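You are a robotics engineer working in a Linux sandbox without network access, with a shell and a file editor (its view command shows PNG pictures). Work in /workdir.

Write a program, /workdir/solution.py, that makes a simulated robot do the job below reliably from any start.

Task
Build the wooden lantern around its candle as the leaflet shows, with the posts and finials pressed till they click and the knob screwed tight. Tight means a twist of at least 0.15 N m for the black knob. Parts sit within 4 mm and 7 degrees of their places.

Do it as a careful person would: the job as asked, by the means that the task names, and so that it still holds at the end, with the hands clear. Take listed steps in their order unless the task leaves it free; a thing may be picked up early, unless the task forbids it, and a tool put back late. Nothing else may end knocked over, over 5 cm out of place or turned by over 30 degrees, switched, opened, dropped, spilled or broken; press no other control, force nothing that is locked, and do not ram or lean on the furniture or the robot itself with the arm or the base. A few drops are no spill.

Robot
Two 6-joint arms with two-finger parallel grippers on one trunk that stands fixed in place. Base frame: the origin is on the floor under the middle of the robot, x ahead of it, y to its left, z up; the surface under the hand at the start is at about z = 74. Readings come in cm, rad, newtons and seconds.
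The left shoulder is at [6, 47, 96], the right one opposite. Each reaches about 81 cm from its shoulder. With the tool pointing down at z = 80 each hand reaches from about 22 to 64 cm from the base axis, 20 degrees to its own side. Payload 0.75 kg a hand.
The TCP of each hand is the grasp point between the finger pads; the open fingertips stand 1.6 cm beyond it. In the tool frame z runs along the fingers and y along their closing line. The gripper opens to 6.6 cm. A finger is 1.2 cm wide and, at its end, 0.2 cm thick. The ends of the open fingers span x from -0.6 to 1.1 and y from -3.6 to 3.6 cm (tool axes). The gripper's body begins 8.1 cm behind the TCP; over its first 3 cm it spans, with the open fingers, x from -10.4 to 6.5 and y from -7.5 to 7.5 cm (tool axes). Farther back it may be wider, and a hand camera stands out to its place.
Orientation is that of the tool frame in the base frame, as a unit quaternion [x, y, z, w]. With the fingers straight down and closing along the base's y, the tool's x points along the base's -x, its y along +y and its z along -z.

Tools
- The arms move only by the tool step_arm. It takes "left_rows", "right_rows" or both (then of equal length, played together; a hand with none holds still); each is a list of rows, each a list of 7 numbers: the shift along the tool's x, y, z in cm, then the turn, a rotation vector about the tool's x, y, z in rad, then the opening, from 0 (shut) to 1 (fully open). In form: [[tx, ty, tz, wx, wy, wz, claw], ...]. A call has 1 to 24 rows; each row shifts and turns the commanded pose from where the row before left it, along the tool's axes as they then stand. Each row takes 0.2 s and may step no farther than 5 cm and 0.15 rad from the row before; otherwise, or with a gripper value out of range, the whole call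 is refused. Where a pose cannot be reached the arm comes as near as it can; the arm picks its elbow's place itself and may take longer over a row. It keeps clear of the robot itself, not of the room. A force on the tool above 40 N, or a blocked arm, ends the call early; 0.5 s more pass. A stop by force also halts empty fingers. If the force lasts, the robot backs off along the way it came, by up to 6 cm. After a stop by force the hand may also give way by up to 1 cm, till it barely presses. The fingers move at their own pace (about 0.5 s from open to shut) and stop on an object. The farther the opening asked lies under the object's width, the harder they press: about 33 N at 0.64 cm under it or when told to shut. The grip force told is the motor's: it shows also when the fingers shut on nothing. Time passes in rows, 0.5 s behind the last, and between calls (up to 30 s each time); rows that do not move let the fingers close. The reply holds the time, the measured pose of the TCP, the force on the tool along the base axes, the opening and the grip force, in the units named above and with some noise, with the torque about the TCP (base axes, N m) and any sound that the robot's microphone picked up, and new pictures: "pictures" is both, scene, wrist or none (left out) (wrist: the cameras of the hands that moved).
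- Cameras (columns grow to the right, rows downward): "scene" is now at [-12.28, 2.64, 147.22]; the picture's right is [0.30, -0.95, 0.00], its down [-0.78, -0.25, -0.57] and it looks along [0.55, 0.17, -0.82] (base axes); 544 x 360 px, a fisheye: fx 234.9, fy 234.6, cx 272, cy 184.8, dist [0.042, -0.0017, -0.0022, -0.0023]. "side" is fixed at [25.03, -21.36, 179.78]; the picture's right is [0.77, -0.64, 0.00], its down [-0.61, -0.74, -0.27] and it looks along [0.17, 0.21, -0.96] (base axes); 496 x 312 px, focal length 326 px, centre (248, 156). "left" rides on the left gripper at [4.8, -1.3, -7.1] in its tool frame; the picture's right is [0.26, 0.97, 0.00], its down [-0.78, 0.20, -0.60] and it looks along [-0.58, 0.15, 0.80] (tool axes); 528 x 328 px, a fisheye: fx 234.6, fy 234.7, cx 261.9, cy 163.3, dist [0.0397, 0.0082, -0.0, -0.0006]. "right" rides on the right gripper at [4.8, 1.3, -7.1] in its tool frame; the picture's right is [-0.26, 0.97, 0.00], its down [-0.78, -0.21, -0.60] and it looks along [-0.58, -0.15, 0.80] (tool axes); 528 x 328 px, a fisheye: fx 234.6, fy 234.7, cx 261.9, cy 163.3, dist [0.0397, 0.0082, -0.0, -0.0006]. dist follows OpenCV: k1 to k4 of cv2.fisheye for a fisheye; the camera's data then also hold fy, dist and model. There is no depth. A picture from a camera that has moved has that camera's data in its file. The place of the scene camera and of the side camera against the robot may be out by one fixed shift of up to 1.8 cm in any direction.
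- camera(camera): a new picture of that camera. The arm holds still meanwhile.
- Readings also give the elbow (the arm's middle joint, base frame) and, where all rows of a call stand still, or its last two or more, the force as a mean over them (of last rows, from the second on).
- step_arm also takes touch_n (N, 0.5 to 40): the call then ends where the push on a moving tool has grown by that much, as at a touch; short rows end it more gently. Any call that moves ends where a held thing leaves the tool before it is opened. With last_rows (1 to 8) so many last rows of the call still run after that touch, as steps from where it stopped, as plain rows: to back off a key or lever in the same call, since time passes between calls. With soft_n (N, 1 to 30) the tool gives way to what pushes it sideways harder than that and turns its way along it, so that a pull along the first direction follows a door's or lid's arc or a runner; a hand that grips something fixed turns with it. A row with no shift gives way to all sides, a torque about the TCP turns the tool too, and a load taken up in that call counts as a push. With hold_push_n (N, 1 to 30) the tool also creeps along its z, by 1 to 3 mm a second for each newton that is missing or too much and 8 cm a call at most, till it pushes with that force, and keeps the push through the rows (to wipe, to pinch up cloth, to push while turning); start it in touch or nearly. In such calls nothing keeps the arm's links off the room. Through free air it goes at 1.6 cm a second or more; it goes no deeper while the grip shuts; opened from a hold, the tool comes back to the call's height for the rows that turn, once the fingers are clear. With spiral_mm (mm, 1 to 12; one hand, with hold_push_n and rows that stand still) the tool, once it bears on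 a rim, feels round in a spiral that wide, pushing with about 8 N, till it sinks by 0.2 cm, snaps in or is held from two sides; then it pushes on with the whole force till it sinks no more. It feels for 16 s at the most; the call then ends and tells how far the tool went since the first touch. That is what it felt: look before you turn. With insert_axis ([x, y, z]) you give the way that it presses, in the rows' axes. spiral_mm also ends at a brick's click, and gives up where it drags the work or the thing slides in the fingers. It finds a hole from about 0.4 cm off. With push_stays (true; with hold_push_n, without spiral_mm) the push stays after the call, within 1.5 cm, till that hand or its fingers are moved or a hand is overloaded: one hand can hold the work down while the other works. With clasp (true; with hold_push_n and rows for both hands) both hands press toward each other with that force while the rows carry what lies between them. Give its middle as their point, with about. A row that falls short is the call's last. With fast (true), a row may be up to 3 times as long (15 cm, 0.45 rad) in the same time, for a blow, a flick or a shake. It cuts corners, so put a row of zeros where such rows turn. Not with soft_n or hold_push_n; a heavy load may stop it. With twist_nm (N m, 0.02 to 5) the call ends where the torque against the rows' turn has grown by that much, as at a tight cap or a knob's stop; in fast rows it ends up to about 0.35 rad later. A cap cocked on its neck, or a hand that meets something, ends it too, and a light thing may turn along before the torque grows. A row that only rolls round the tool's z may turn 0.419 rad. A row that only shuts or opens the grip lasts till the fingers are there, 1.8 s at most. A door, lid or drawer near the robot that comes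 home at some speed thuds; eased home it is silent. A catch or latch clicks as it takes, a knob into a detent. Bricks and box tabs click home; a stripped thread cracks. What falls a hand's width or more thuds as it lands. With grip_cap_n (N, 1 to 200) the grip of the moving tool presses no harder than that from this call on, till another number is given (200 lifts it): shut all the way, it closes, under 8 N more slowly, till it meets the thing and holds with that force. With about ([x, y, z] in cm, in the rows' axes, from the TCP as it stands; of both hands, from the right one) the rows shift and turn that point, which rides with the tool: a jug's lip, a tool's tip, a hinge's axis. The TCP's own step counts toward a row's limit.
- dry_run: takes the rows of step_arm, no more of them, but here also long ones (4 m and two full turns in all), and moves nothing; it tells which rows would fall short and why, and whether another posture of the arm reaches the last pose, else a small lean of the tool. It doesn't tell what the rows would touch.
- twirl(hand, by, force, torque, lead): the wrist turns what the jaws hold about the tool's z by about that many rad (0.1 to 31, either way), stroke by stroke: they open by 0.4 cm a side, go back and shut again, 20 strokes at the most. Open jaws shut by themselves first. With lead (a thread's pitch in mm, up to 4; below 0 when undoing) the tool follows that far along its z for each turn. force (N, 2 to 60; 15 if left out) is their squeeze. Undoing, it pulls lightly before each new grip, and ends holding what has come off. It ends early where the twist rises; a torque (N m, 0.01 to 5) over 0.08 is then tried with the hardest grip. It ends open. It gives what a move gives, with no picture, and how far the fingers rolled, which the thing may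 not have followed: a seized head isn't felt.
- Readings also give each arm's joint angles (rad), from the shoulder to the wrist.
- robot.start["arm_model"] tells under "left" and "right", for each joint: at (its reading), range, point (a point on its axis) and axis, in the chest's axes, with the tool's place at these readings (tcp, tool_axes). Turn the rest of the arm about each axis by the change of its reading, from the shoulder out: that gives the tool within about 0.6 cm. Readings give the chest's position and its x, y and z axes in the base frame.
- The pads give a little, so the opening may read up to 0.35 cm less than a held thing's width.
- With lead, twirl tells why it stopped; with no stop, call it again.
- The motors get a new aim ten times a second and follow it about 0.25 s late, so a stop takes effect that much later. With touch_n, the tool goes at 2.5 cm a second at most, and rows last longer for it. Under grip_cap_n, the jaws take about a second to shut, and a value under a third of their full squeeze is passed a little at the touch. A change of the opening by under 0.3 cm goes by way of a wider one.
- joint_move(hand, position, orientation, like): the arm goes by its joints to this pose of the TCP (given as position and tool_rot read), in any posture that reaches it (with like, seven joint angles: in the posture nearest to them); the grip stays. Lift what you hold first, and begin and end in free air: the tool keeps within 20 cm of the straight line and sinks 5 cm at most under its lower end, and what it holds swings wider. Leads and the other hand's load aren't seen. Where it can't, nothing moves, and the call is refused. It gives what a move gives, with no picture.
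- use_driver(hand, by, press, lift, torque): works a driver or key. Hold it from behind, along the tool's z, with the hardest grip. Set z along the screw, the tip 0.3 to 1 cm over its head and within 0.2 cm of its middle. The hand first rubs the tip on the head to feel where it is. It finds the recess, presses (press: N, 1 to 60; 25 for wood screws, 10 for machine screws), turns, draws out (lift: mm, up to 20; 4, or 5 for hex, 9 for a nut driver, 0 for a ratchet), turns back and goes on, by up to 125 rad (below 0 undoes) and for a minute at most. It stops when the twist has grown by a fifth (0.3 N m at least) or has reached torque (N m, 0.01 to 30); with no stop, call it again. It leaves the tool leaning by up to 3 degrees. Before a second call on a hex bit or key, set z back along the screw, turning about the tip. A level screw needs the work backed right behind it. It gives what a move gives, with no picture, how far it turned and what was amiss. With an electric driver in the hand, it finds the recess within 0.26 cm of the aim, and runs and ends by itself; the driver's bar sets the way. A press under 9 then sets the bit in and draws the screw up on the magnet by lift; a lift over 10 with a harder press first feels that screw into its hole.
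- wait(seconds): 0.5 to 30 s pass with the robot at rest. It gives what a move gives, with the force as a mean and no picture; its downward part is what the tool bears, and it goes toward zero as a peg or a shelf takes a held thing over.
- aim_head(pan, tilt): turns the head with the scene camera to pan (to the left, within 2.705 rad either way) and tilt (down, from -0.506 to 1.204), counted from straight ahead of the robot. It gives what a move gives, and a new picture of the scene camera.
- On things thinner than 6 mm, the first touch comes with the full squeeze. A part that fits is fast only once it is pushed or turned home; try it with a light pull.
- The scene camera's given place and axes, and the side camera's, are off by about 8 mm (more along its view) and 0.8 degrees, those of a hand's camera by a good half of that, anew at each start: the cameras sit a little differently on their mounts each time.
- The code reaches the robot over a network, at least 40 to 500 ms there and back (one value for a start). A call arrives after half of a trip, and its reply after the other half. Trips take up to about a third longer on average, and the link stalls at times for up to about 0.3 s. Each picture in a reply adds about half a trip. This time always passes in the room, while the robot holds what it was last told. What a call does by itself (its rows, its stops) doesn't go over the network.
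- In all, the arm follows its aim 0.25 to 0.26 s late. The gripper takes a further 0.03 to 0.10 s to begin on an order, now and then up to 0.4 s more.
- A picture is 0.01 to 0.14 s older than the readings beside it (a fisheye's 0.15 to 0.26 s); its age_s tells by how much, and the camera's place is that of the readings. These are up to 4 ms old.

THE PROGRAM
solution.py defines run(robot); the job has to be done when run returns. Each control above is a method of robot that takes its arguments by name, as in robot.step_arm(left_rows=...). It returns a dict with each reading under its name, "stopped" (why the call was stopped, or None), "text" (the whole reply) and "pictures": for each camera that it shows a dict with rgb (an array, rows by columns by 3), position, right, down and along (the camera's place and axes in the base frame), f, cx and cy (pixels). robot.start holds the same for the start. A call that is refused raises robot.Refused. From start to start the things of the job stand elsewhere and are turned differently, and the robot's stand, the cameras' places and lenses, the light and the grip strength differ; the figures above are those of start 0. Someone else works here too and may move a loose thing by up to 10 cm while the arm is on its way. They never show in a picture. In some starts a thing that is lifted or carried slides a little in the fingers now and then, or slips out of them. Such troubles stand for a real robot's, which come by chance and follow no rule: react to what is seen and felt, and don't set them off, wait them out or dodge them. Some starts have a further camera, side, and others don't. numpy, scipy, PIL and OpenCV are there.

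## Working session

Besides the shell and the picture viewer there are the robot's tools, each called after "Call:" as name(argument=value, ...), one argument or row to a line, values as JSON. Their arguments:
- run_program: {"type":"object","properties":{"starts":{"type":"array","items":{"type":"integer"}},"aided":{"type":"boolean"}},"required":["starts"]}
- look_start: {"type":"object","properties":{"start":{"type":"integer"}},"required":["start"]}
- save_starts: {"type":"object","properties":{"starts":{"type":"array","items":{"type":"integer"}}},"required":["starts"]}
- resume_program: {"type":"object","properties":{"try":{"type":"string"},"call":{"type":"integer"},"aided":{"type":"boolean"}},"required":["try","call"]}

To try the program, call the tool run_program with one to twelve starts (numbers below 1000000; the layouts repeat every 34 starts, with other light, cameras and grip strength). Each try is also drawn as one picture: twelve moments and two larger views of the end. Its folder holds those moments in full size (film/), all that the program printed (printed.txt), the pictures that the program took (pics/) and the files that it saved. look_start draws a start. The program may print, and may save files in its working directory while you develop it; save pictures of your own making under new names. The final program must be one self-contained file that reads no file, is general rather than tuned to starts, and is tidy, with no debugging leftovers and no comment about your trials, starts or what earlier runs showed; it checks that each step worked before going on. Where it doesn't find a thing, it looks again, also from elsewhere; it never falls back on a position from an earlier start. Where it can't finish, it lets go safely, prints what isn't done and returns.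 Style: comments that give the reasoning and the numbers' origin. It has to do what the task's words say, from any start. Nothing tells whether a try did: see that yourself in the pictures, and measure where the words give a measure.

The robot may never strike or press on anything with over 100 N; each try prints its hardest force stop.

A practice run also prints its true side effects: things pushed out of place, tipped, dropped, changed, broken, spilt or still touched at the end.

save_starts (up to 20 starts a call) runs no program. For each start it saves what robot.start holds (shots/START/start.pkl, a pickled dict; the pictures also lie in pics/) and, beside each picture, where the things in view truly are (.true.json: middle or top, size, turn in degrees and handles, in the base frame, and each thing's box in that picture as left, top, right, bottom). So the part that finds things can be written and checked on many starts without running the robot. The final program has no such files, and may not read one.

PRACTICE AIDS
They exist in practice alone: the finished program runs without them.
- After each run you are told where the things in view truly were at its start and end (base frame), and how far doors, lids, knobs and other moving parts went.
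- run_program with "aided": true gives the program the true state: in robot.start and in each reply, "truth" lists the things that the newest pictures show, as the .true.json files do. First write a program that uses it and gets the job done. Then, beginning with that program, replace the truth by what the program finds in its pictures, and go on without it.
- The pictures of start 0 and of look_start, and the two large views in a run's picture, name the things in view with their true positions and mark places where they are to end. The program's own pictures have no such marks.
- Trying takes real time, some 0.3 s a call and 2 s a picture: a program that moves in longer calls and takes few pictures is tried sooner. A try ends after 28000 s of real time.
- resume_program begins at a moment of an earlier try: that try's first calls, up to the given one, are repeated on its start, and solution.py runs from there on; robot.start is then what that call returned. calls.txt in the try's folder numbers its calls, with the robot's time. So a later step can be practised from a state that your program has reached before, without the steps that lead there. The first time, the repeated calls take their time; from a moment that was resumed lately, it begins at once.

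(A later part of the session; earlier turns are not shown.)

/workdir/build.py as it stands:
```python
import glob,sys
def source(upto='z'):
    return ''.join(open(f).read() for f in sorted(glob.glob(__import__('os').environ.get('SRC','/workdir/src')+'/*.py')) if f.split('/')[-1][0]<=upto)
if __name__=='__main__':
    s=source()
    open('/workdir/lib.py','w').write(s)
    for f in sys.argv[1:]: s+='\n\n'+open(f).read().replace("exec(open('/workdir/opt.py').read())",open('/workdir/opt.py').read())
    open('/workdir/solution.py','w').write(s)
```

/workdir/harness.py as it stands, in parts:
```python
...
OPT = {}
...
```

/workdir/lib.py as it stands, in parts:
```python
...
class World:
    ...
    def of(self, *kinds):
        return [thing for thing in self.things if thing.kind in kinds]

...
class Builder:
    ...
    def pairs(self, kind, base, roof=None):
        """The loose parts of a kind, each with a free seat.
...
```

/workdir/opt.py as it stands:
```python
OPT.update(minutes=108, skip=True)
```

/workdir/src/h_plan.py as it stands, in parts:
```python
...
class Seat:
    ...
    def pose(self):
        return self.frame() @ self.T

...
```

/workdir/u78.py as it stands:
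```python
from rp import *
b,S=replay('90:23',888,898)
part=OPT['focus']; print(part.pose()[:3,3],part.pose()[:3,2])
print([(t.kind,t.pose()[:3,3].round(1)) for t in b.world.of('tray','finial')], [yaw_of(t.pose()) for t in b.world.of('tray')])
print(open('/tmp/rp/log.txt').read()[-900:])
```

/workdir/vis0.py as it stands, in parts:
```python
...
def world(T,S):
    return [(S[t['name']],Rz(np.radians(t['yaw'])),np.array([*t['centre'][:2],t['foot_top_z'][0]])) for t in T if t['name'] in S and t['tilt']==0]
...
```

```bash
cd /workdir && export OMP_NUM_THREADS=1 OPENBLAS_NUM_THREADS=1 && python build.py harness.py && cat >> u78.py <<'EOF'
roof=b.world.of('roof')[0]
for part,seat in b.pairs('finial',b.bench.base,roof):
    plan=b.planner.plan(part,seat); print(part.pose()[:3,3],OPT['cost'],plan.grip.tilt,plan.hand.side,plan.goal[:3,3])
EOF
python u78.py | tail -2 & python fake.py 3 2>&1 | tail -5; wait; cat fake.py | head -60
```

```text
[ 51.73 -36.4   73.98] 1.760068266801486 0.4 right [40.59  3.74 90.61]
[ 35.14 -37.08  74.83] 11.215984165021435 -1.45 right [30.14  3.61 90.61]
  File "lib_fake", line 1028, in tumbled
  File "lib_fake", line 1028, in <genexpr>
  File "lib_fake", line 524, in __init__
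AttributeError: 'types.SimpleNamespace' object has no attribute 'has'
3 FAILED ['base'] AttributeError("'types.SimpleNamespace' object has no attribute 'has'") site [34.  3.] t 49 cpu 13 pics 8 moves 2 hard: kno:l:6.4 fin:l:6.7
# kinematic dry run of the job logic on recorded layouts (no vision, no physics)
import build,sys,time,pickle,os,glob,traceback,types
src=build.source()+'\n'+open('harness.py').read().replace("exec(open('/workdir/opt.py').read())","")
exec(compile(src,'lib_fake','exec')); open('lib_fake','w').write(src)
class Fake:
    class Refused(Exception): pass
    def __init__(s):
        s.start=pickle.load(open('/workdir/shots/0/start.pkl','rb')); s.t=0
        s.q={h:np.array(s.start[h+'_joint angles'])[READINGS]*SIGNS[h] for h in HANDS}; s.g={h:6.6 for h in HANDS}; s.rows=0
    def reply(s):
        r=dict(stopped=None,text='heard: snap',time=s.t,pictures={})
        for h in HANDS:
            r[h+'_joint angles']=np.insert(s.q[h]*SIGNS[h],2,0); r[h+'_finger_gap']=s.g[h]; r[h+'_ft_force']=[0,0,0]; r[h+'_torque']=[0,0,.3*(s.g[h]<3)]
            T=linkage(h,s.q[h])[0]; r[h+'_position']=T[:3,3]; r[h+'_tool_rot']=Rotation.from_matrix(T[:3,:3]).as_quat()
        return r
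    def camera(s,**k): return s.reply()
    def joint_move(s,**k): return s.reply()
    def wait(s,**k): return s.reply()
    def twirl(s,**k): s.g[k['hand']]=4; h=k['hand']; s.q[h]=joints_for(h,shifted(linkage(h,s.q[h])[0],-.3*UP)); return {**s.reply(),'text':'twist'}
    def step_arm(s,**k):
        for h in HANDS:
            for row in k.get(h+'_rows',[]):
                assert norm(row[:3])<=5 and norm(row[3:6])<=.15,row
                T=linkage(h,s.q[h])[0]@pose(row[:3],turn(row[3:6])); s.q[h]=joints_for(h,T); s.g[h]=row[6]*6.6 or GRIPS[OPT['focus'].kind][2]; s.t+=.2
        s.t+=.7; return s.reply()
Hand.SAG=Hand.SAG*0; Hand.PLAY=Hand.PLAY*0; Hand.STIFFNESS=Hand.STIFFNESS*1e5
class AnySight(dict):
    def __missing__(s,k): return types.SimpleNamespace(share=1.,worth=np.ones(30),count=30)
def nolook(b,h,*a,**k): NPIC[0]+=1; return types.SimpleNamespace(sights=AnySight(),T=h.camera.pose(),shows=lambda t:(1.,50.))
Bench.look=nolook
def layout(n):
    return pickle.load(open(f'/workdir/layouts/{n}.pkl','rb'))
def fake(n,verbose=False,patch=None):
    os.chdir('/tmp'); LOGF[:]=[open(f'/tmp/fake{n}.txt','w')]; PX[:]=[Proxy(Fake())]; B[:]=[]; B.append(Builder(PX[0])); b=B[0]; things,front=layout(n); made=[]; NPIC[0]=0
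    for kind,T,par in things: made.append(b.world.add(kind,T,np.zeros(6),None if par is None else made[par]))
    b.bench.finder.front=front; b.todo.pop(0); t0=time.process_time()
    for h in b.bench.hands.values(): b.bench.park(h)
    if os.environ.get('OPT'): exec(open('/workdir/opt.py').read(),globals()); OPT['patch'](b,n+34); b.todo.remove('survey')
    try: b.build(); res='ok' if not b.todo else 'NOT DONE '+b.todo[0]
    except Exception as e: res='FAILED %s %r'%(b.todo[:1],e); log(traceback.format_exc()); verbose and traceback.print_exc()
    txt=open(f'/tmp/fake{n}.txt').read().split('\n'); P=[l.split() for l in txt if ' plan ' in l]
    print(n,res,'site',None if b.site is None else b.site[:2,3],'t %.0f cpu %.0f pics %d'%(PX[0].t,time.process_time()-t0,NPIC[0]),'moves',len(P),'hard:',' '.join('%s:%s:%s'%(p[3][:3],p[p.index('cost')-1][0],p[p.index('cost')+1]) for p in P if float(p[p.index('cost')+1])>2.5),flush=True)
def checkpoint(*a): pass
Pk=lambda f:types.SimpleNamespace(dump=lambda b:None)
if __name__=='__main__':
    for n in sys.argv[1:]: fake(int(n),len(sys.argv)==2)
```

```bash
cd /workdir && export OMP_NUM_THREADS=1 OPENBLAS_NUM_THREADS=1 && sed -i 's/^Bench.look=nolook/Bench.look=nolook; Finder.tumbled=lambda *a: False/' fake.py && (python fake.py 31 2>&1 | tail -5 & python fake.py 25 2>&1 | tail -5; wait)
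```

```text
The lantern is built.
31 ok site [40. -3.] t 1288 cpu 135 pics 254 moves 23 hard: lar:r:6.7 fin:r:9.6 pos:l:5.8 pan:l:5.8 pan:l:3.6 med:r:4.2 kno:r:7.7 fin:r:4.6 fin:r:4.9 fin:r:2.7
The lantern is built.
25 ok site [35. -3.] t 1345 cpu 139 pics 248 moves 26 hard: bea:r:5.2 fin:l:6.5 lar:r:6.9 kno:l:12.6 kno:r:6.3 bas:r:3.1 pan:l:4.7
```

```bash
cd /workdir && python build.py harness.py && cat opt.py && cp -r src /tmp/src_run026 && cp solution.py /tmp/solution_026.py
```

```text
OPT.update(minutes=108, skip=True)
```

Call:
run_program(
  starts=[143,147,124,106,126,127,128,129,130,131,132,133],
  aided=true,
)

```text
start 143: the program ran to its end; ended at 2443 s after 1159 calls; force stops 0; side effects: none; picture: runs/026_start143/film.png
truly, at the start (base frame, cm): lantern base middle [59.2, -3.1, 75.3], turned 100.0 degrees; candle dish middle [38.5, -31.1, 75.2], turned 135.0 degrees; battery candle middle [69.4, -35.9, 78.4], turned 180.0 degrees; cross panel middle [46.9, 28.1, 80.9], turned -91.0 degrees; cross panel middle [52.1, 28.0, 80.9], turned -91.0 degrees; cross panel middle [57.3, 27.9, 80.9], turned -91.0 degrees; cross panel middle [62.5, 27.8, 80.9], turned -91.0 degrees; roof plate middle [52.3, -25.1, 79.6], turned -17.0 degrees; large roof block middle [31.8, -4.7, 74.6], turned -152.0 degrees; medium roof block middle [69.3, -46.7, 74.6], turned -122.0 degrees; small roof block middle [44.6, -45.8, 75.1], turned -147.0 degrees; white bead middle [34.1, 2.6, 74.9], turned -127.0 degrees; corner post middle [46.6, 15.1, 82.0], turned -91.0 degrees; corner post middle [51.8, 15.0, 82.0], turned -91.0 degrees; corner post middle [57.0, 14.9, 82.0], turned -91.0 degrees; corner post middle [62.2, 14.8, 82.0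], turned -91.0 degrees
truly, at the end (base frame, cm): lantern base middle [36.0, -1.9, 75.3], turned 83.0 degrees; candle dish middle [36.0, -1.9, 76.7], turned 88.0 degrees; battery candle middle [36.0, -1.9, 81.2], turned -60.0 degrees; cross panel middle [35.3, -6.9, 82.4], turned 173.0 degrees; cross panel middle [40.9, -2.5, 82.4], turned -97.0 degrees; cross panel middle [31.1, -1.4, 82.4], turned -97.0 degrees; cross panel middle [36.7, 3.0, 82.4], turned -7.0 degrees; roof plate middle [36.0, -1.9, 92.9], turned -8.0 degrees; large roof block middle [36.0, -1.9, 91.1], turned -98.0 degrees; medium roof block middle [36.0, -2.0, 92.3], turned -8.0 degrees; small roof block middle [36.0, -2.0, 93.5], turned -8.0 degrees; white bead middle [36.0, -2.0, 95.0], turned 165.0 degrees; corner post middle [40.3, -7.5, 82.3], turned 174.0 degrees; corner post middle [30.4, -6.3, 82.3], turned 172.0 degrees; corner post middle [41.6, 2.4, 82.3], turned 173.0 degrees; corner post middle [31.6, 3.6, 82.3], turned -96.0 degrees
Trouble: the large block is not where it was
Trouble: the finial lies on its side
The lantern is built.
calls 1159 pics 399 cpu 310 left 0 skipped []

start 147: the program ran to its end; ended at 2205 s after 1017 calls; force stops 0; side effects: none; picture: runs/026_start147/film.png
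truly, at the start (base frame, cm): lantern base middle [41.8, -4.0, 75.3], turned -174.0 degrees; candle dish middle [40.1, -28.7, 75.2], turned 87.0 degrees; battery candle middle [33.3, -49.0, 78.4], turned -76.0 degrees; cross panel middle [40.1, 34.2, 80.9], turned -91.0 degrees; cross panel middle [45.3, 34.2, 80.9], turned -91.0 degrees; cross panel middle [50.5, 34.1, 80.9], turned -91.0 degrees; cross panel middle [55.7, 34.1, 80.9], turned -91.0 degrees; roof plate middle [58.6, -46.9, 79.0], turned -103.0 degrees; large roof block middle [46.1, -38.2, 75.1], turned 163.0 degrees; medium roof block middle [56.9, -11.3, 74.6], turned 93.0 degrees; small roof block middle [55.9, -31.5, 75.1], turned -49.0 degrees; white bead middle [51.9, 43.6, 74.9], turned 101.0 degrees; corner post middle [40.0, 21.2, 82.0], turned -91.0 degrees; corner post middle [45.2, 21.2, 82.0], turned -91.0 degrees; corner post middle [50.4, 21.1, 82.0], turned -91.0 degrees; corner post middle [55.6, 21.1, 82.0], turned -91.0 degrees
truly, at the end (base frame, cm): lantern base middle [31.3, 3.8, 75.3], turned -179.0 degrees; candle dish middle [31.3, 3.8, 76.7], turned -141.0 degrees; battery candle middle [31.3, 3.8, 81.2], turned -142.0 degrees; cross panel middle [31.4, -1.2, 82.4], turned -179.0 degrees; cross panel middle [36.2, 3.8, 82.4], turned -89.0 degrees; cross panel middle [26.3, 3.8, 82.4], turned -89.0 degrees; cross panel middle [31.3, 8.8, 82.4], turned 1.0 degrees; roof plate middle [31.3, 3.8, 92.9], turned 91.0 degrees; large roof block middle [31.3, 3.8, 91.1], turned 91.0 degrees; medium roof block middle [31.3, 3.9, 92.3], turned -180.0 degrees; small roof block middle [31.3, 3.9, 93.5], turned 90.0 degrees; white bead middle [31.3, 3.9, 95.0], turned 114.0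 degrees; corner post middle [36.3, -1.1, 82.3], turned 180.0 degrees; corner post middle [26.3, -1.2, 82.3], turned 90.0 degrees; corner post middle [36.2, 8.9, 82.3], turned 0.0 degrees; corner post middle [26.2, 8.8, 82.3], turned 179.0 degrees
Trouble: the bead is not where it was
Trouble: the finial lies on its side
The lantern is built.
calls 1017 pics 342 cpu 328 left 0 skipped []

start 124: the program ran to its end; ended at 3524 s after 1245 calls; force stops 2, the hardest at 42 N; side effects: ln roof on the floor; picture: runs/026_start124/film.png
truly, at the start (base frame, cm): lantern base middle [49.5, 10.6, 75.3], turned -98.0 degrees; candle dish middle [56.3, -2.5, 74.7], turned -89.0 degrees; battery candle middle [71.2, -20.4, 78.4], turned -83.0 degrees; cross panel middle [45.7, 47.0, 80.9], turned -89.0 degrees; cross panel middle [50.9, 47.0, 80.9], turned -89.0 degrees; cross panel middle [56.1, 47.1, 80.9], turned -89.0 degrees; cross panel middle [61.3, 47.2, 80.9], turned -89.0 degrees; roof plate middle [38.7, -6.7, 79.6], turned -83.0 degrees; medium roof block middle [35.2, 1.8, 74.6], turned -162.0 degrees; small roof block middle [50.0, -30.4, 75.1], turned -3.0 degrees; corner post middle [45.9, 34.0, 82.0], turned -89.0 degrees; corner post middle [51.1, 34.0, 82.0], turned -89.0 degrees; corner post middle [56.3, 34.1, 82.0], turned -89.0 degrees; corner post middle [61.5, 34.2, 82.0], turned -89.0 degrees; black knob middle [65.4, 18.8, 75.5], turned 49.0 degrees; small finial middle [63.8, 10.8, 74.9], turned 39.0 degrees
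truly, at the end (base frame, cm): lantern base middle [35.4, 6.4, 75.3], turned -100.0 degrees; candle dish middle [35.3, 6.4, 76.7], turned -52.0 degrees; battery candle middle [35.4, 6.3, 81.2], turned 2.0 degrees; cross panel middle [34.4, 1.5, 82.4], turned 170.0 degrees; cross panel middle [41.5, 5.3, 82.4], turned 64.0 degrees; cross panel middle [30.4, 7.3, 82.4], turned 80.0 degrees; cross panel middle [38.3, 19.5, 75.7], turned -124.0 degrees; roof plate middle [43.1, -19.8, 3.9], turned -93.0 degrees; medium roof block middle [16.1, 13.3, 5.2], turned -8.0 degrees; small roof block middle [50.9, -29.2, 75.1], turned 0.0 degrees; white bead middle [58.2, 38.6, 75.4], turned -75.0 degrees; corner post middle [39.4, 0.5, 82.3], turned 169.0 degrees; corner post middle [29.6, 2.3, 82.3], turned 170.0 degrees; corner post middle [45.3, 18.0, 75.0], turned 109.0 degrees; corner post middle [31.4, 12.2, 82.3], turned 169.0 degrees; black knob middle [53.8, 21.9, 75.5], turned 137.0 degrees
Trouble: the post has not clicked
Trouble: the panel is not where it was
The fingers closed to 0.01 cm on the panel.
Trouble: the panel is not where it was
Trouble: the panel is not to be found
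Trouble: the panel is not to be found
Trouble: the panel is not to be found
Trouble: the panel is not to be found
Not done: panel, roof, large block, medium block, small block, bead, knob, finial, finial, finial, finial
Trouble: the left arm was stopped: stopped in row 5 (left hand): the force on the tool passed its limit at 42 N (the readings are from after the stop); the commanded pose is now the measured one
Trouble: the left arm was stopped: stopped in row 4 (left hand): the force on the tool passed its limit at 40 N (the readings are from after the stop); the commanded pose is now the measured one
Trouble: the medium block is not where it was
Trouble: the base is not where it was
Trouble: the left arm was stopped: stopped in row 6 (left hand): the held thing left the tool; the commanded pose is now the measured one
Trouble: the medium block is not where it was
Trouble: the medium block is not to be found
Trouble: the medium block is not to be found
Not done: medium block, small block, bead, knob, finial, finial, finial, finial
Trouble: the base is not where it was
Trouble: the base is not where it was
Trouble: the base is not where it was
Trouble: the base is not where it was
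Trouble: the base is not where it was
Trouble: the base is not where it was
Not done: small block, bead, knob, finial, finial, finial, finial
Trouble: the base is not where it was
Trouble: the base is not where it was
Trouble: the base is not where it was
Trouble: the base is not where it was
FAILED ['bead'] SystemExit('time')
calls 1245 pics 444 cpu 1423 left 6 skipped ['panel', 'medium block', 'small block']

start 106: the program ran to its end; ended at 2666 s after 1578 calls; force stops 0; side effects: ln knob on the floor; picture: runs/026_start106/film.png
truly, at the start (base frame, cm): lantern base middle [57.9, -11.3, 75.3], turned -50.0 degrees; candle dish middle [65.7, -48.1, 75.2], turned -21.0 degrees; battery candle middle [57.3, -56.2, 78.4], turned 81.0 degrees; cross panel middle [49.4, 22.1, 80.9], turned -91.0 degrees; cross panel middle [54.6, 22.0, 80.9], turned -91.0 degrees; cross panel middle [59.8, 21.9, 80.9], turned -91.0 degrees; cross panel middle [65.0, 21.8, 80.9], turned -91.0 degrees; roof plate middle [64.0, -32.8, 79.6], turned 28.0 degrees; large roof block middle [42.4, -5.2, 74.6], turned 110.0 degrees; medium roof block middle [40.5, -60.7, 74.6], turned -5.0 degrees; small roof block middle [43.7, -13.0, 74.6], turned 39.0 degrees; white bead middle [40.2, 28.3, 75.4], turned 34.0 degrees; corner post middle [49.2, 9.1, 82.0], turned -91.0 degrees; corner post middle [54.4, 9.0, 82.0], turned -91.0 degrees; corner post middle [59.6, 8.9, 82.0], turned -91.0 degrees; corner post middle [64.8, 8.8, 82.0], turned -91.0 degrees
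truly, at the end (base frame, cm): lantern base middle [41.5, -7.8, 75.3], turned -16.0 degrees; candle dish middle [41.5, -7.8, 76.7], turned 26.0 degrees; battery candle middle [41.5, -7.8, 81.2], turned -14.0 degrees; cross panel middle [46.3, -9.1, 82.4], turned -106.0 degrees; cross panel middle [40.1, -12.6, 82.4], turned -16.0 degrees; cross panel middle [42.9, -3.0, 82.4], turned -15.0 degrees; cross panel middle [36.7, -6.5, 82.4], turned -106.0 degrees; roof plate middle [41.6, -7.7, 92.9], turned 74.0 degrees; large roof block middle [41.5, -7.7, 91.1], turned 165.0 degrees; medium roof block middle [41.5, -7.8, 92.3], turned -15.0 degrees; small roof block middle [41.6, -7.8, 93.5], turned 75.0 degrees; white bead middle [41.6, -7.8, 95.0], turned -157.0 degrees; corner post middle [45.0, -13.9, 82.3], turned -104.0 degrees; corner post middle [47.7, -4.3, 82.3], turned -107.0 degrees; corner post middle [35.3, -11.3, 82.3], turned -106.0 degrees; corner post middle [38.0, -1.6, 82.3], turned 164.0 degrees
Trouble: the post does not go in
Trouble: the post does not go in
The fingers closed to 2.5 cm on the knob.
Trouble: the knob is not where it was
Trouble: the knob is not between the fingers
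The fingers closed to 0.0 cm on the knob.
Trouble: the knob is not where it was
The fingers closed to 0.0 cm on the knob.
Trouble: the knob is not where it was
The fingers closed to 0.0 cm on the knob.
Trouble: the knob is not where it was
The fingers closed to 0.0 cm on the knob.
Trouble: the knob is not where it was
Not done: knob, finial, finial, finial, finial
Trouble: the finial is not where it was
The lantern is built.
calls 1578 pics 715 cpu 408 left 0 skipped ['knob']

start 126: the program ran to its end; ended at 1867 s after 946 calls; force stops 0; side effects: none; picture: runs/026_start126/film.png
truly, at the start (base frame, cm): lantern base middle [58.8, 3.8, 75.3], turned -95.0 degrees; candle dish middle [54.3, -30.6, 75.2], turned -178.0 degrees; battery candle middle [71.3, -43.7, 78.4], turned 2.0 degrees; cross panel middle [44.0, 39.5, 80.9], turned -90.0 degrees; cross panel middle [49.2, 39.5, 80.9], turned -90.0 degrees; cross panel middle [54.4, 39.5, 80.9], turned -90.0 degrees; cross panel middle [59.6, 39.5, 80.9], turned -90.0 degrees; roof plate middle [65.9, -28.3, 79.4], turned 170.0 degrees; large roof block middle [44.1, -34.0, 75.1], turned 179.0 degrees; medium roof block middle [42.9, -24.7, 75.1], turned -90.0 degrees; white bead middle [41.0, 16.5, 74.9], turned -115.0 degrees; corner post middle [44.0, 26.5, 82.0], turned -90.0 degrees; corner post middle [49.2, 26.5, 82.0], turned -90.0 degrees; corner post middle [54.4, 26.5, 82.0], turned -90.0 degrees; corner post middle [59.6, 26.5, 82.0], turned -90.0 degrees; black knob middle [33.6, 15.6, 75.5], turned -151.0 degrees
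truly, at the end (base frame, cm): lantern base middle [35.3, 5.2, 75.3], turned -101.0 degrees; candle dish middle [35.3, 5.2, 76.7], turned 91.0 degrees; battery candle middle [35.3, 5.3, 81.2], turned 77.0 degrees; cross panel middle [34.3, 0.3, 82.4], turned 170.0 degrees; cross panel middle [40.2, 4.3, 82.4], turned -100.0 degrees; cross panel middle [30.4, 6.1, 82.4], turned 79.0 degrees; cross panel middle [36.2, 10.1, 82.4], turned -10.0 degrees; roof plate middle [35.3, 5.3, 92.9], turned -101.0 degrees; large roof block middle [35.4, 5.3, 91.1], turned -11.0 degrees; medium roof block middle [35.3, 5.3, 92.3], turned 169.0 degrees; small roof block middle [35.3, 5.3, 93.5], turned 169.0 degrees; white bead middle [35.3, 5.3, 95.0], turned -92.0 degrees; corner post middle [39.3, -0.6, 82.3], turned 168.0 degrees; corner post middle [29.5, 1.2, 82.3], turned -12.0 degrees; corner post middle [41.1, 9.2, 82.3], turned 79.0 degrees; corner post middle [31.3, 11.0, 82.3], turned 169.0 degrees
Trouble: the knob is not where it was
The lantern is built.
calls 946 pics 322 cpu 226 left 0 skipped []

start 127: the program ran to its end; ended at 2057 s after 1117 calls; force stops 0; side effects: none; picture: runs/026_start127/film.png
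truly, at the start (base frame, cm): lantern base middle [58.6, -3.3, 75.3], turned -92.0 degrees; candle dish middle [62.7, -57.4, 74.7], turned -99.0 degrees; battery candle middle [59.1, -43.9, 78.9], turned 25.0 degrees; cross panel middle [46.7, 28.4, 80.9], turned -96.0 degrees; cross panel middle [51.9, 27.8, 80.9], turned -96.0 degrees; cross panel middle [57.1, 27.3, 80.9], turned -96.0 degrees; cross panel middle [62.2, 26.8, 80.9], turned -96.0 degrees; roof plate middle [55.1, -29.9, 79.6], turned -27.0 degrees; large roof block middle [38.7, -11.0, 74.6], turned -139.0 degrees; medium roof block middle [48.7, -20.5, 74.6], turned -54.0 degrees; small roof block middle [39.6, -42.2, 75.1], turned -179.0 degrees; white bead middle [47.7, 0.0, 74.9], turned -149.0 degrees; corner post middle [45.4, 15.4, 82.0], turned -96.0 degrees; corner post middle [50.6, 14.9, 82.0], turned -96.0 degrees; corner post middle [55.7, 14.4, 82.0], turned -96.0 degrees; corner post middle [60.9, 13.9, 82.0], turned -96.0 degrees
truly, at the end (base frame, cm): lantern base middle [35.5, 0.2, 75.3], turned -103.0 degrees; candle dish middle [35.5, 0.2, 76.7], turned 13.0 degrees; battery candle middle [35.5, 0.2, 81.2], turned 70.0 degrees; cross panel middle [34.4, -4.6, 82.4], turned 167.0 degrees; cross panel middle [40.4, -1.0, 82.4], turned -103.0 degrees; cross panel middle [30.6, 1.3, 82.4], turned -103.0 degrees; cross panel middle [36.7, 5.1, 82.4], turned -13.0 degrees; roof plate middle [35.6, 0.3, 92.9], turned 77.0 degrees; large roof block middle [35.6, 0.3, 91.1], turned -102.0 degrees; medium roof block middle [35.5, 0.3, 92.3], turned -103.0 degrees; small roof block middle [35.5, 0.3, 93.5], turned -13.0 degrees; white bead middle [35.5, 0.3, 95.0], turned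 -163.0 degrees; corner post middle [39.3, -5.8, 82.3], turned 166.0 degrees; corner post middle [29.5, -3.5, 82.3], turned 166.0 degrees; corner post middle [41.5, 4.0, 82.3], turned 166.0 degrees; corner post middle [31.8, 6.2, 82.3], turned 166.0 degrees
The lantern is built.
calls 1117 pics 393 cpu 226 left 0 skipped []

start 128: the program ran to its end; ended at 1801 s after 983 calls; force stops 1, the hardest at 40 N; side effects: none; picture: runs/026_start128/film.png
truly, at the start (base frame, cm): lantern base middle [50.7, -7.5, 75.3], turned -112.0 degrees; candle dish middle [47.5, -49.4, 75.2], turned -76.0 degrees; battery candle middle [54.7, -48.1, 78.9], turned -90.0 degrees; cross panel middle [39.0, 24.5, 80.9], turned -90.0 degrees; cross panel middle [44.2, 24.5, 80.9], turned -90.0 degrees; cross panel middle [49.4, 24.5, 80.9], turned -90.0 degrees; cross panel middle [54.6, 24.5, 80.9], turned -90.0 degrees; roof plate middle [53.8, -32.9, 79.6], turned 156.0 degrees; large roof block middle [34.9, -13.9, 74.6], turned -84.0 degrees; medium roof block middle [42.0, -36.9, 75.1], turned -114.0 degrees; small roof block middle [62.8, -42.3, 74.6], turned 102.0 degrees; white bead middle [33.6, 35.1, 74.9], turned 29.0 degrees; corner post middle [39.0, 11.5, 82.0], turned -90.0 degrees; corner post middle [44.2, 11.5, 82.0], turned -90.0 degrees; corner post middle [49.4, 11.5, 82.0], turned -90.0 degrees; corner post middle [54.6, 11.5, 82.0], turned -90.0 degrees
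truly, at the end (base frame, cm): lantern base middle [31.8, -5.8, 75.3], turned -97.0 degrees; candle dish middle [31.9, -5.7, 76.7], turned -79.0 degrees; battery candle middle [31.9, -5.7, 81.2], turned 87.0 degrees; cross panel middle [31.2, -10.8, 82.4], turned 173.0 degrees; cross panel middle [36.8, -6.4, 82.4], turned 83.0 degrees; cross panel middle [26.9, -5.2, 82.4], turned 83.0 degrees; cross panel middle [32.5, -0.8, 82.4], turned -7.0 degrees; roof plate middle [31.9, -5.8, 92.9], turned -97.0 degrees; large roof block middle [31.9, -5.7, 91.1], turned -7.0 degrees; medium roof block middle [31.9, -5.8, 92.3], turned 83.0 degrees; small roof block middle [31.9, -5.8, 93.5], turned 173.0 degrees; white bead middle [31.9, -5.8, 95.0], turned -128.0 degrees; corner post middle [36.1, -11.4, 82.3], turned 173.0 degrees; corner post middle [26.2, -10.1, 82.3], turned 172.0 degrees; corner post middle [37.4, -1.4, 82.3], turned 171.0 degrees; corner post middle [27.5, -0.2, 82.3], turned -97.0 degrees
Trouble: the right arm was stopped: stopped in row 2 (right hand): the force on the tool passed its limit at 40 N (the readings are from after the stop); the commanded pose is now the measured one
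The lantern is built.
calls 983 pics 345 cpu 224 left 0 skipped []

start 129: the program ran to its end; ended at 2961 s after 1721 calls; force stops 0; side effects: ln post3 on the floor; picture: runs/026_start129/film.png
truly, at the start (base frame, cm): lantern base middle [46.9, 7.7, 75.3], turned -176.0 degrees; candle dish middle [50.5, -28.9, 75.2], turned 38.0 degrees; battery candle middle [44.9, -43.9, 78.4], turned -94.0 degrees; cross panel middle [44.2, 40.0, 80.9], turned -80.0 degrees; cross panel middle [49.4, 40.9, 80.9], turned -80.0 degrees; cross panel middle [54.5, 41.8, 80.9], turned -80.0 degrees; cross panel middle [59.6, 42.7, 80.9], turned -80.0 degrees; roof plate middle [54.2, -15.3, 79.6], turned 6.0 degrees; large roof block middle [33.1, -3.6, 74.6], turned 63.0 degrees; medium roof block middle [43.0, -17.7, 75.1], turned 68.0 degrees; small roof block middle [30.2, -26.9, 74.6], turned 170.0 degrees; white bead middle [63.9, 36.5, 75.4], turned 102.0 degrees; corner post middle [46.5, 27.2, 82.0], turned -80.0 degrees; corner post middle [51.6, 28.1, 82.0], turned -80.0 degrees; corner post middle [56.8, 29.0, 82.0], turned -80.0 degrees; corner post middle [61.9, 29.9, 82.0], turned -80.0 degrees
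truly, at the end (base frame, cm): lantern base middle [38.9, -1.4, 75.3], turned -164.0 degrees; candle dish middle [38.9, -1.3, 76.7], turned -136.0 degrees; battery candle middle [38.9, -1.2, 81.2], turned 125.0 degrees; cross panel middle [43.7, 0.1, 82.4], turned 107.0 degrees; cross panel middle [40.4, -6.2, 84.4], turned -163.0 degrees; cross panel middle [54.5, 41.9, 80.9], turned -80.0 degrees; cross panel middle [59.6, 42.8, 80.9], turned -80.0 degrees; roof plate middle [53.3, -14.8, 79.6], turned 10.0 degrees; large roof block middle [33.2, 53.4, 74.6], turned 0.0 degrees; medium roof block middle [43.0, -17.7, 75.1], turned 68.0 degrees; small roof block middle [30.2, -26.9, 74.6], turned 170.0 degrees; white bead middle [63.9, 36.6, 75.4], turned 102.0 degrees; corner post middle [36.9, -6.8, 77.0], turned -79.0 degrees; corner post middle [45.1, -4.7, 82.3], turned -74.0 degrees; corner post middle [42.3, 4.9, 82.3], turned -74.0 degrees; corner post middle [46.0, -10.3, 1.0], turned 11.0 degrees
Trouble: the post is not where it was
The fingers closed to 0.0 cm on the post.
Trouble: the post is not where it was
Trouble: the post does not go in
Trouble: the post has not clicked
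Trouble: the post is not quite in its place
Trouble: the post is not where it was
The fingers closed to 0.01 cm on the post.
Trouble: the post is not where it was
Trouble: the post is not to be found
Not done: post, post, panel, panel, panel, panel, roof, large block, medium block, small block, bead, knob, finial, finial, finial, finial
Trouble: the post is not to be found
Trouble: the post is not to be found
Trouble: the post is not to be found
Trouble: the post is not to be found
Trouble: the post is not to be found
Trouble: the post is not to be found
Not done: post, panel, panel, panel, panel, roof, large block, medium block, small block, bead, knob, finial, finial, finial, finial
Trouble: the panel does not go in
Trouble: the panel does not go in
Trouble: the panel does not go in
Trouble: the left hand cannot reach there
Trouble: the left hand cannot reach there
Trouble: the left hand cannot reach there
The fingers closed to 0.05 cm on the panel.
Trouble: the panel is not where it was
The fingers closed to 0.03 cm on the panel.
Trouble: the panel is not where it was
Not done: panel, panel, panel, roof, large block, medium block, small block, bead, knob, finial, finial, finial, finial
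Trouble: no hand can bring the panel to its place
Trouble: no hand can bring the panel to its place
Trouble: no hand can bring the panel to its place
Trouble: no hand can bring the panel to its place
Trouble: no hand can bring the panel to its place
Trouble: no hand can bring the panel to its place
Not done: panel, panel, roof, large block, medium block, small block, bead, knob, finial, finial, finial, finial
Trouble: no hand can bring the panel to its place
Trouble: no hand can bring the panel to its place
Trouble: no hand can bring the panel to its place
Trouble: no hand can bring the panel to its place
Trouble: no hand can bring the panel to its place
Trouble: no hand can bring the panel to its place
Not done: panel, roof, large block, medium block, small block, bead, knob, finial, finial, finial, finial
Trouble: the roof does not go in
Trouble: the roof does not go in
Trouble: the roof does not go in
FAILED ['roof'] SystemExit('time')
calls 1721 pics 794 cpu 746 left 10 skipped ['post', 'post', 'panel', 'panel', 'panel']

start 130: the program ran to its end; ended at 1994 s after 1082 calls; force stops 0; side effects: none; picture: runs/026_start130/film.png
truly, at the start (base frame, cm): lantern base middle [63.2, 12.8, 75.3], turned -95.0 degrees; candle dish middle [55.5, -39.2, 74.7], turned 31.0 degrees; battery candle middle [59.8, -29.2, 78.9], turned 46.0 degrees; cross panel middle [50.3, 46.5, 80.9], turned -95.0 degrees; cross panel middle [55.5, 46.0, 80.9], turned -95.0 degrees; cross panel middle [60.6, 45.5, 80.9], turned -95.0 degrees; cross panel middle [65.8, 45.0, 80.9], turned -95.0 degrees; roof plate middle [56.4, -8.0, 79.6], turned -21.0 degrees; large roof block middle [47.9, -11.2, 75.1], turned -90.0 degrees; medium roof block middle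 [44.3, -19.7, 75.1], turned 34.0 degrees; small roof block middle [48.9, -30.2, 75.1], turned -144.0 degrees; white bead middle [41.6, 46.0, 75.4], turned -173.0 degrees; corner post middle [49.1, 33.5, 82.0], turned -95.0 degrees; corner post middle [54.3, 33.0, 82.0], turned -95.0 degrees; corner post middle [59.4, 32.6, 82.0], turned -95.0 degrees; corner post middle [64.6, 32.1, 82.0], turned -95.0 degrees
truly, at the end (base frame, cm): lantern base middle [39.7, 12.6, 75.3], turned -120.0 degrees; candle dish middle [39.7, 12.6, 76.7], turned -43.0 degrees; battery candle middle [39.8, 12.6, 81.2], turned -20.0 degrees; cross panel middle [44.0, 10.1, 82.4], turned 60.0 degrees; cross panel middle [37.3, 8.3, 82.4], turned 150.0 degrees; cross panel middle [42.3, 16.9, 82.4], turned 150.0 degrees; cross panel middle [35.4, 15.0, 82.4], turned 60.0 degrees; roof plate middle [39.7, 12.6, 92.9], turned -30.0 degrees; large roof block middle [39.7, 12.7, 91.1], turned -120.0 degrees; medium roof block middle [39.7, 12.6, 92.3], turned -30.0 degrees; small roof block middle [39.7, 12.7, 93.5], turned -30.0 degrees; white bead middle [39.7, 12.6, 95.0], turned -15.0 degrees; corner post middle [41.6, 5.8, 82.3], turned -120.0 degrees; corner post middle [46.6, 14.4, 82.3], turned -31.0 degrees; corner post middle [32.9, 10.7, 82.3], turned -121.0 degrees; corner post middle [37.9, 19.4, 82.3], turned 150.0 degrees
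Trouble: the left hand cannot reach there
Trouble: the bead is not where it was
Trouble: no hand can bring the finial to its place
Trouble: no hand can bring the finial to its place
Trouble: no hand can bring the finial to its place
Trouble: no hand can bring the finial to its place
Trouble: no hand can bring the finial to its place
Trouble: no hand can bring the finial to its place
Not done: finial, finial, finial, finial
Trouble: no hand can bring the finial to its place
Trouble: no hand can bring the finial to its place
Trouble: no hand can bring the finial to its place
Trouble: no hand can bring the finial to its place
Trouble: no hand can bring the finial to its place
Trouble: no hand can bring the finial to its place
Not done: finial, finial, finial
Trouble: no hand can bring the finial to its place
Trouble: no hand can bring the finial to its place
Trouble: no hand can bring the finial to its place
Trouble: no hand can bring the finial to its place
Trouble: no hand can bring the finial to its place
Trouble: no hand can bring the finial to its place
Not done: finial, finial
Trouble: no hand can bring the finial to its place
Trouble: no hand can bring the finial to its place
Trouble: no hand can bring the finial to its place
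Trouble: no hand can bring the finial to its place
Trouble: no hand can bring the finial to its place
Trouble: no hand can bring the finial to its place
Not done: finial
calls 1082 pics 403 cpu 346 left 1 skipped ['finial', 'finial', 'finial']

start 131: the program ran to its end; ended at 2087 s after 1001 calls; force stops 0; side effects: none; picture: runs/026_start131/film.png
truly, at the start (base frame, cm): lantern base middle [51.2, 6.1, 75.3], turned 105.0 degrees; candle dish middle [37.4, -28.6, 75.2], turned 82.0 degrees; battery candle middle [76.2, -21.9, 78.4], turned -65.0 degrees; cross panel middle [45.6, 42.5, 80.9], turned -87.0 degrees; cross panel middle [50.8, 42.7, 80.9], turned -87.0 degrees; cross panel middle [56.0, 43.0, 80.9], turned -87.0 degrees; cross panel middle [61.2, 43.2, 80.9], turned -87.0 degrees; roof plate middle [57.1, -12.8, 79.5], turned -96.0 degrees; large roof block middle [34.6, 10.5, 74.6], turned 20.0 degrees; medium roof block middle [33.5, 2.0, 74.6], turned 110.0 degrees; small roof block middle [74.6, -30.8, 74.6], turned -4.0 degrees; white bead middle [36.6, 17.9, 74.9], turned -155.0 degrees; corner post middle [46.2, 29.5, 82.0], turned -87.0 degrees; corner post middle [51.4, 29.7, 82.0], turned -87.0 degrees; corner post middle [56.6, 30.0, 82.0], turned -87.0 degrees; corner post middle [61.8, 30.2, 82.0], turned -87.0 degrees
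truly, at the end (base frame, cm): lantern base middle [35.5, 6.6, 75.3], turned 87.0 degrees; candle dish middle [35.5, 6.7, 76.7], turned 4.0 degrees; battery candle middle [35.5, 6.7, 81.2], turned 39.0 degrees; cross panel middle [35.2, 1.7, 82.4], turned -3.0 degrees; cross panel middle [40.5, 6.4, 82.4], turned -93.0 degrees; cross panel middle [30.5, 6.9, 82.4], turned -93.0 degrees; cross panel middle [35.8, 11.6, 82.4], turned -3.0 degrees; roof plate middle [35.5, 6.7, 92.9], turned -4.0 degrees; large roof block middle [35.5, 6.6, 91.1], turned 176.0 degrees; medium roof block middle [35.5, 6.7, 92.3], turned -94.0 degrees; small roof block middle [35.4, 6.7, 93.5], turned 86.0 degrees; white bead middle [35.4, 6.6, 95.0], turned -142.0 degrees; corner post middle [40.2, 1.4, 82.3], turned 176.0 degrees; corner post middle [30.2, 1.9, 82.3], turned -3.0 degrees; corner post middle [40.7, 11.3, 82.3], turned 176.0 degrees; corner post middle [30.7, 11.9, 82.3], turned 176.0 degrees
The lantern is built.
calls 1001 pics 341 cpu 267 left 0 skipped []

start 132: the program ran to its end; ended at 2035 s after 985 calls; force stops 0; side effects: none; picture: runs/026_start132/film.png
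truly, at the start (base frame, cm): lantern base middle [48.8, -5.3, 75.3], turned -141.0 degrees; candle dish middle [56.3, -55.6, 74.7], turned 91.0 degrees; battery candle middle [64.1, -44.4, 78.4], turned -116.0 degrees; cross panel middle [37.6, 32.2, 80.9], turned -86.0 degrees; cross panel middle [42.8, 32.6, 80.9], turned -86.0 degrees; cross panel middle [48.0, 33.0, 80.9], turned -86.0 degrees; cross panel middle [53.2, 33.4, 80.9], turned -86.0 degrees; roof plate middle [41.8, -30.3, 78.4], turned -177.0 degrees; large roof block middle [30.9, -8.2, 74.6], turned -119.0 degrees; medium roof block middle [39.7, -39.9, 75.1], turned 83.0 degrees; small roof block middle [52.9, -25.4, 75.1], turned -88.0 degrees; white bead middle [30.3, 13.5, 75.4], turned 125.0 degrees; corner post middle [38.6, 19.2, 82.0], turned -86.0 degrees; corner post middle [43.8, 19.6, 82.0], turned -86.0 degrees; corner post middle [49.0, 20.0, 82.0], turned -86.0 degrees; corner post middle [54.2, 20.4, 82.0], turned -86.0 degrees
truly, at the end (base frame, cm): lantern base middle [30.5, 1.6, 75.3], turned 174.0 degrees; candle dish middle [30.5, 1.6, 76.7], turned 41.0 degrees; battery candle middle [30.5, 1.6, 81.2], turned -62.0 degrees; cross panel middle [29.9, -3.4, 82.4], turned 174.0 degrees; cross panel middle [35.4, 1.0, 82.4], turned 85.0 degrees; cross panel middle [25.5, 2.1, 82.4], turned -95.0 degrees; cross panel middle [30.9, 6.5, 82.4], turned 175.0 degrees; roof plate middle [30.5, 1.6, 92.9], turned -6.0 degrees; large roof block middle [30.5, 1.7, 91.1], turned -96.0 degrees; medium roof block middle [30.4, 1.7, 92.3], turned -96.0 degrees; small roof block middle [30.4, 1.7, 93.5], turned -6.0 degrees; white bead middle [30.4, 1.7, 95.0], turned 130.0 degrees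; corner post middle [35.0, -3.9, 82.3], turned 175.0 degrees; corner post middle [25.0, -2.9, 82.3], turned 174.0 degrees; corner post middle [35.9, 6.1, 82.3], turned 83.0 degrees; corner post middle [26.0, 7.0, 82.3], turned 173.0 degrees
Trouble: the right arm was stopped: stopped in row 10 (right hand): the held thing left the tool; the commanded pose is now the measured one
Trouble: the roof is not where it was
Trouble: the finial has not clicked
Trouble: the right arm was stopped: stopped in row 10 (right hand): the held thing left the tool; the commanded pose is now the measured one
The lantern is built.
calls 985 pics 356 cpu 262 left 0 skipped []

start 133: the program ran to its end; ended at 2331 s after 1135 calls; force stops 0; side effects: none; picture: runs/026_start133/film.png
truly, at the start (base frame, cm): lantern base middle [57.4, -2.7, 75.3], turned -155.0 degrees; candle dish middle [48.9, -43.1, 75.2], turned -159.0 degrees; battery candle middle [57.5, -42.4, 78.9], turned 110.0 degrees; cross panel middle [49.6, 29.3, 80.9], turned -90.0 degrees; cross panel middle [54.8, 29.3, 80.9], turned -90.0 degrees; cross panel middle [60.0, 29.2, 80.9], turned -90.0 degrees; cross panel middle [65.2, 29.2, 80.9], turned -90.0 degrees; roof plate middle [60.5, -29.5, 79.6], turned -90.0 degrees; large roof block middle [40.0, -12.0, 74.6], turned 7.0 degrees; medium roof block middle [74.9, -43.8, 74.6], turned -66.0 degrees; small roof block middle [60.5, -56.7, 74.6], turned -78.0 degrees; white bead middle [65.7, 42.7, 74.9], turned 51.0 degrees; corner post middle [49.6, 16.3, 82.0], turned -90.0 degrees; corner post middle [54.8, 16.3, 82.0], turned -90.0 degrees; corner post middle [60.0, 16.2, 82.0], turned -90.0 degrees; corner post middle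 [65.2, 16.2, 82.0], turned -90.0 degrees
truly, at the end (base frame, cm): lantern base middle [40.0, -2.9, 75.3], turned 174.0 degrees; candle dish middle [40.0, -3.0, 76.7], turned -49.0 degrees; battery candle middle [40.0, -3.0, 81.2], turned 19.0 degrees; cross panel middle [39.6, -7.9, 82.4], turned -6.0 degrees; cross panel middle [45.0, -3.4, 82.4], turned -96.0 degrees; cross panel middle [35.0, -2.5, 82.4], turned -95.0 degrees; cross panel middle [40.6, 2.1, 82.4], turned -6.0 degrees; roof plate middle [40.1, -2.9, 92.9], turned -6.0 degrees; large roof block middle [40.0, -2.9, 91.1], turned -6.0 degrees; medium roof block middle [40.1, -2.9, 92.3], turned -5.0 degrees; small roof block middle [40.1, -2.9, 93.5], turned -5.0 degrees; white bead middle [40.1, -2.9, 95.0], turned -11.0 degrees; corner post middle [44.5, -8.4, 82.3], turned 174.0 degrees; corner post middle [34.6, -7.4, 82.3], turned 173.0 degrees; corner post middle [45.5, 1.6, 82.3], turned 174.0 degrees; corner post middle [35.5, 2.6, 82.3], turned -97.0 degrees
Trouble: the post has not clicked
The fingers closed to 0.0 cm on the finial.
Trouble: the finial is not where it was
The lantern is built.
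calls 1135 pics 395 cpu 286 left 0 skipped []
```

```bash
cd /workdir && grep -n "=====\| X " runs/026_start124/log.txt | cut -c1-150 | head -24; cat ln.sh
```

```text
1:[0 0s] ===== survey cpu 1 min 0
27:[53 164s] ===== base cpu 32 min 4
63:[121 311s] ===== dish cpu 51 min 8
159:[226 456s] ===== candle cpu 66 min 13
179:[254 507s] ===== post cpu 70 min 14
219:[304 601s] ===== post cpu 78 min 17
251:[346 682s] ===== post cpu 84 min 19
328:[423 846s]  X  new Trouble('the post has not clicked') < step add
329:[423 846s] ===== post cpu 120 min 24
348:[447 899s] ===== post cpu 128 min 25
382:[492 997s] ===== panel cpu 139 min 28
415:[535 1086s] ===== panel cpu 148 min 31
445:[577 1191s] ===== panel cpu 160 min 33
477:[618 1270s] ===== panel cpu 167 min 36
512:[662 1357s]  X  new Missing('the panel is not where it was') < step add carry_out transfer put confirm
513:[664 1391s] ===== panel cpu 205 min 39
522:[677 1423s]  X  new Missing('the panel is not where it was') < step add carry_out transfer begin take
523:[681 1430s] ===== panel cpu 219 min 40
524:[681 1430s]  X  new Trouble('the panel is not to be found') < step add seek
525:[681 1430s] ===== panel cpu 219 min 40
526:[681 1430s]  X  new Trouble('the panel is not to be found') < step add seek
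527:[681 1430s] ===== panel cpu 219 min 40
528:[681 1430s]  X  new Trouble('the panel is not to be found') < step add seek
529:[681 1430s] ===== panel cpu 220 min 40
# ln.sh START[:RUN] a b : log lines with call numbers a..b
d=$(python -c "from see import rd; print(rd('$1'))"); awk -v a=$2 -v b=$3 '{n=substr($1,2)+0; if ($1 ~ /^\[/ && n>=a && n<=b) print}' $d/log.txt | sed 's/ [0-9]*s\]/]/; s/  */ /g; s/0\././g' | cut -c1-${4:-150}
```

```bash
cd /workdir && for s in 129 106 133; do echo $s; grep -n "=====\| X " runs/026_start$s/log.txt | cut -c1-140 | grep -v "cpu" | head -12; done; python u61.py 26 post
```

```text
129
149:[222 434s]  X  new Missing('the post is not where it was') < step add carry_out transfer put confirm
158:[233 477s]  X  new Missing('the post is not where it was') < step add carry_out transfer begin take
429:[461 857s]  X  new Trouble('the post does not go in') < step add carry_out transfer put insert enter
618:[605 1112s]  X  new Trouble('the post has not clicked') < step add
653:[640 1186s]  X  new Trouble('the post is not quite in its place') < step add
718:[697 1298s]  X  new Missing('the post is not where it was') < step add carry_out transfer put confirm
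731:[712 1351s]  X  new Missing('the post is not where it was') < step add carry_out transfer begin take
733:[716 1358s]  X  new Trouble('the post is not to be found') < step add seek
735:[720 1371s]  X  new Trouble('the post is not to be found') < step add seek
737:[720 1371s]  X  new Trouble('the post is not to be found') < step add seek
739:[720 1371s]  X  new Trouble('the post is not to be found') < step add seek
741:[720 1371s]  X  new Trouble('the post is not to be found') < step add seek
106
305:[383 616s]  X  new Trouble('the post does not go in') < step add carry_out transfer put insert enter
618:[724 1098s]  X  new Trouble('the post does not go in') < step add carry_out transfer put insert enter
1096:[1276 2039s]  X  new Missing('the knob is not where it was') < step add carry_out transfer begin take
1137:[1329 2140s]  X  new Trouble('the knob is not between the fingers') < step add carry_out transfer put screw
1146:[1345 2170s]  X  new Missing('the knob is not where it was') < step add carry_out transfer begin take
1166:[1374 2239s]  X  new Missing('the knob is not where it was') < step add carry_out transfer begin take
1186:[1403 2308s]  X  new Missing('the knob is not where it was') < step add carry_out transfer begin take
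1206:[1432 2377s]  X  new Missing('the knob is not where it was') < step add carry_out transfer begin take
1277:[1543 2601s]  X  new Missing('the finial is not where it was') < step add carry_out transfer begin take approach expect
133
150:[225 475s]  X  new Trouble('the post has not clicked') < step add
765:[1004 2031s]  X  new Missing('the finial is not where it was') < step add carry_out transfer begin take
```

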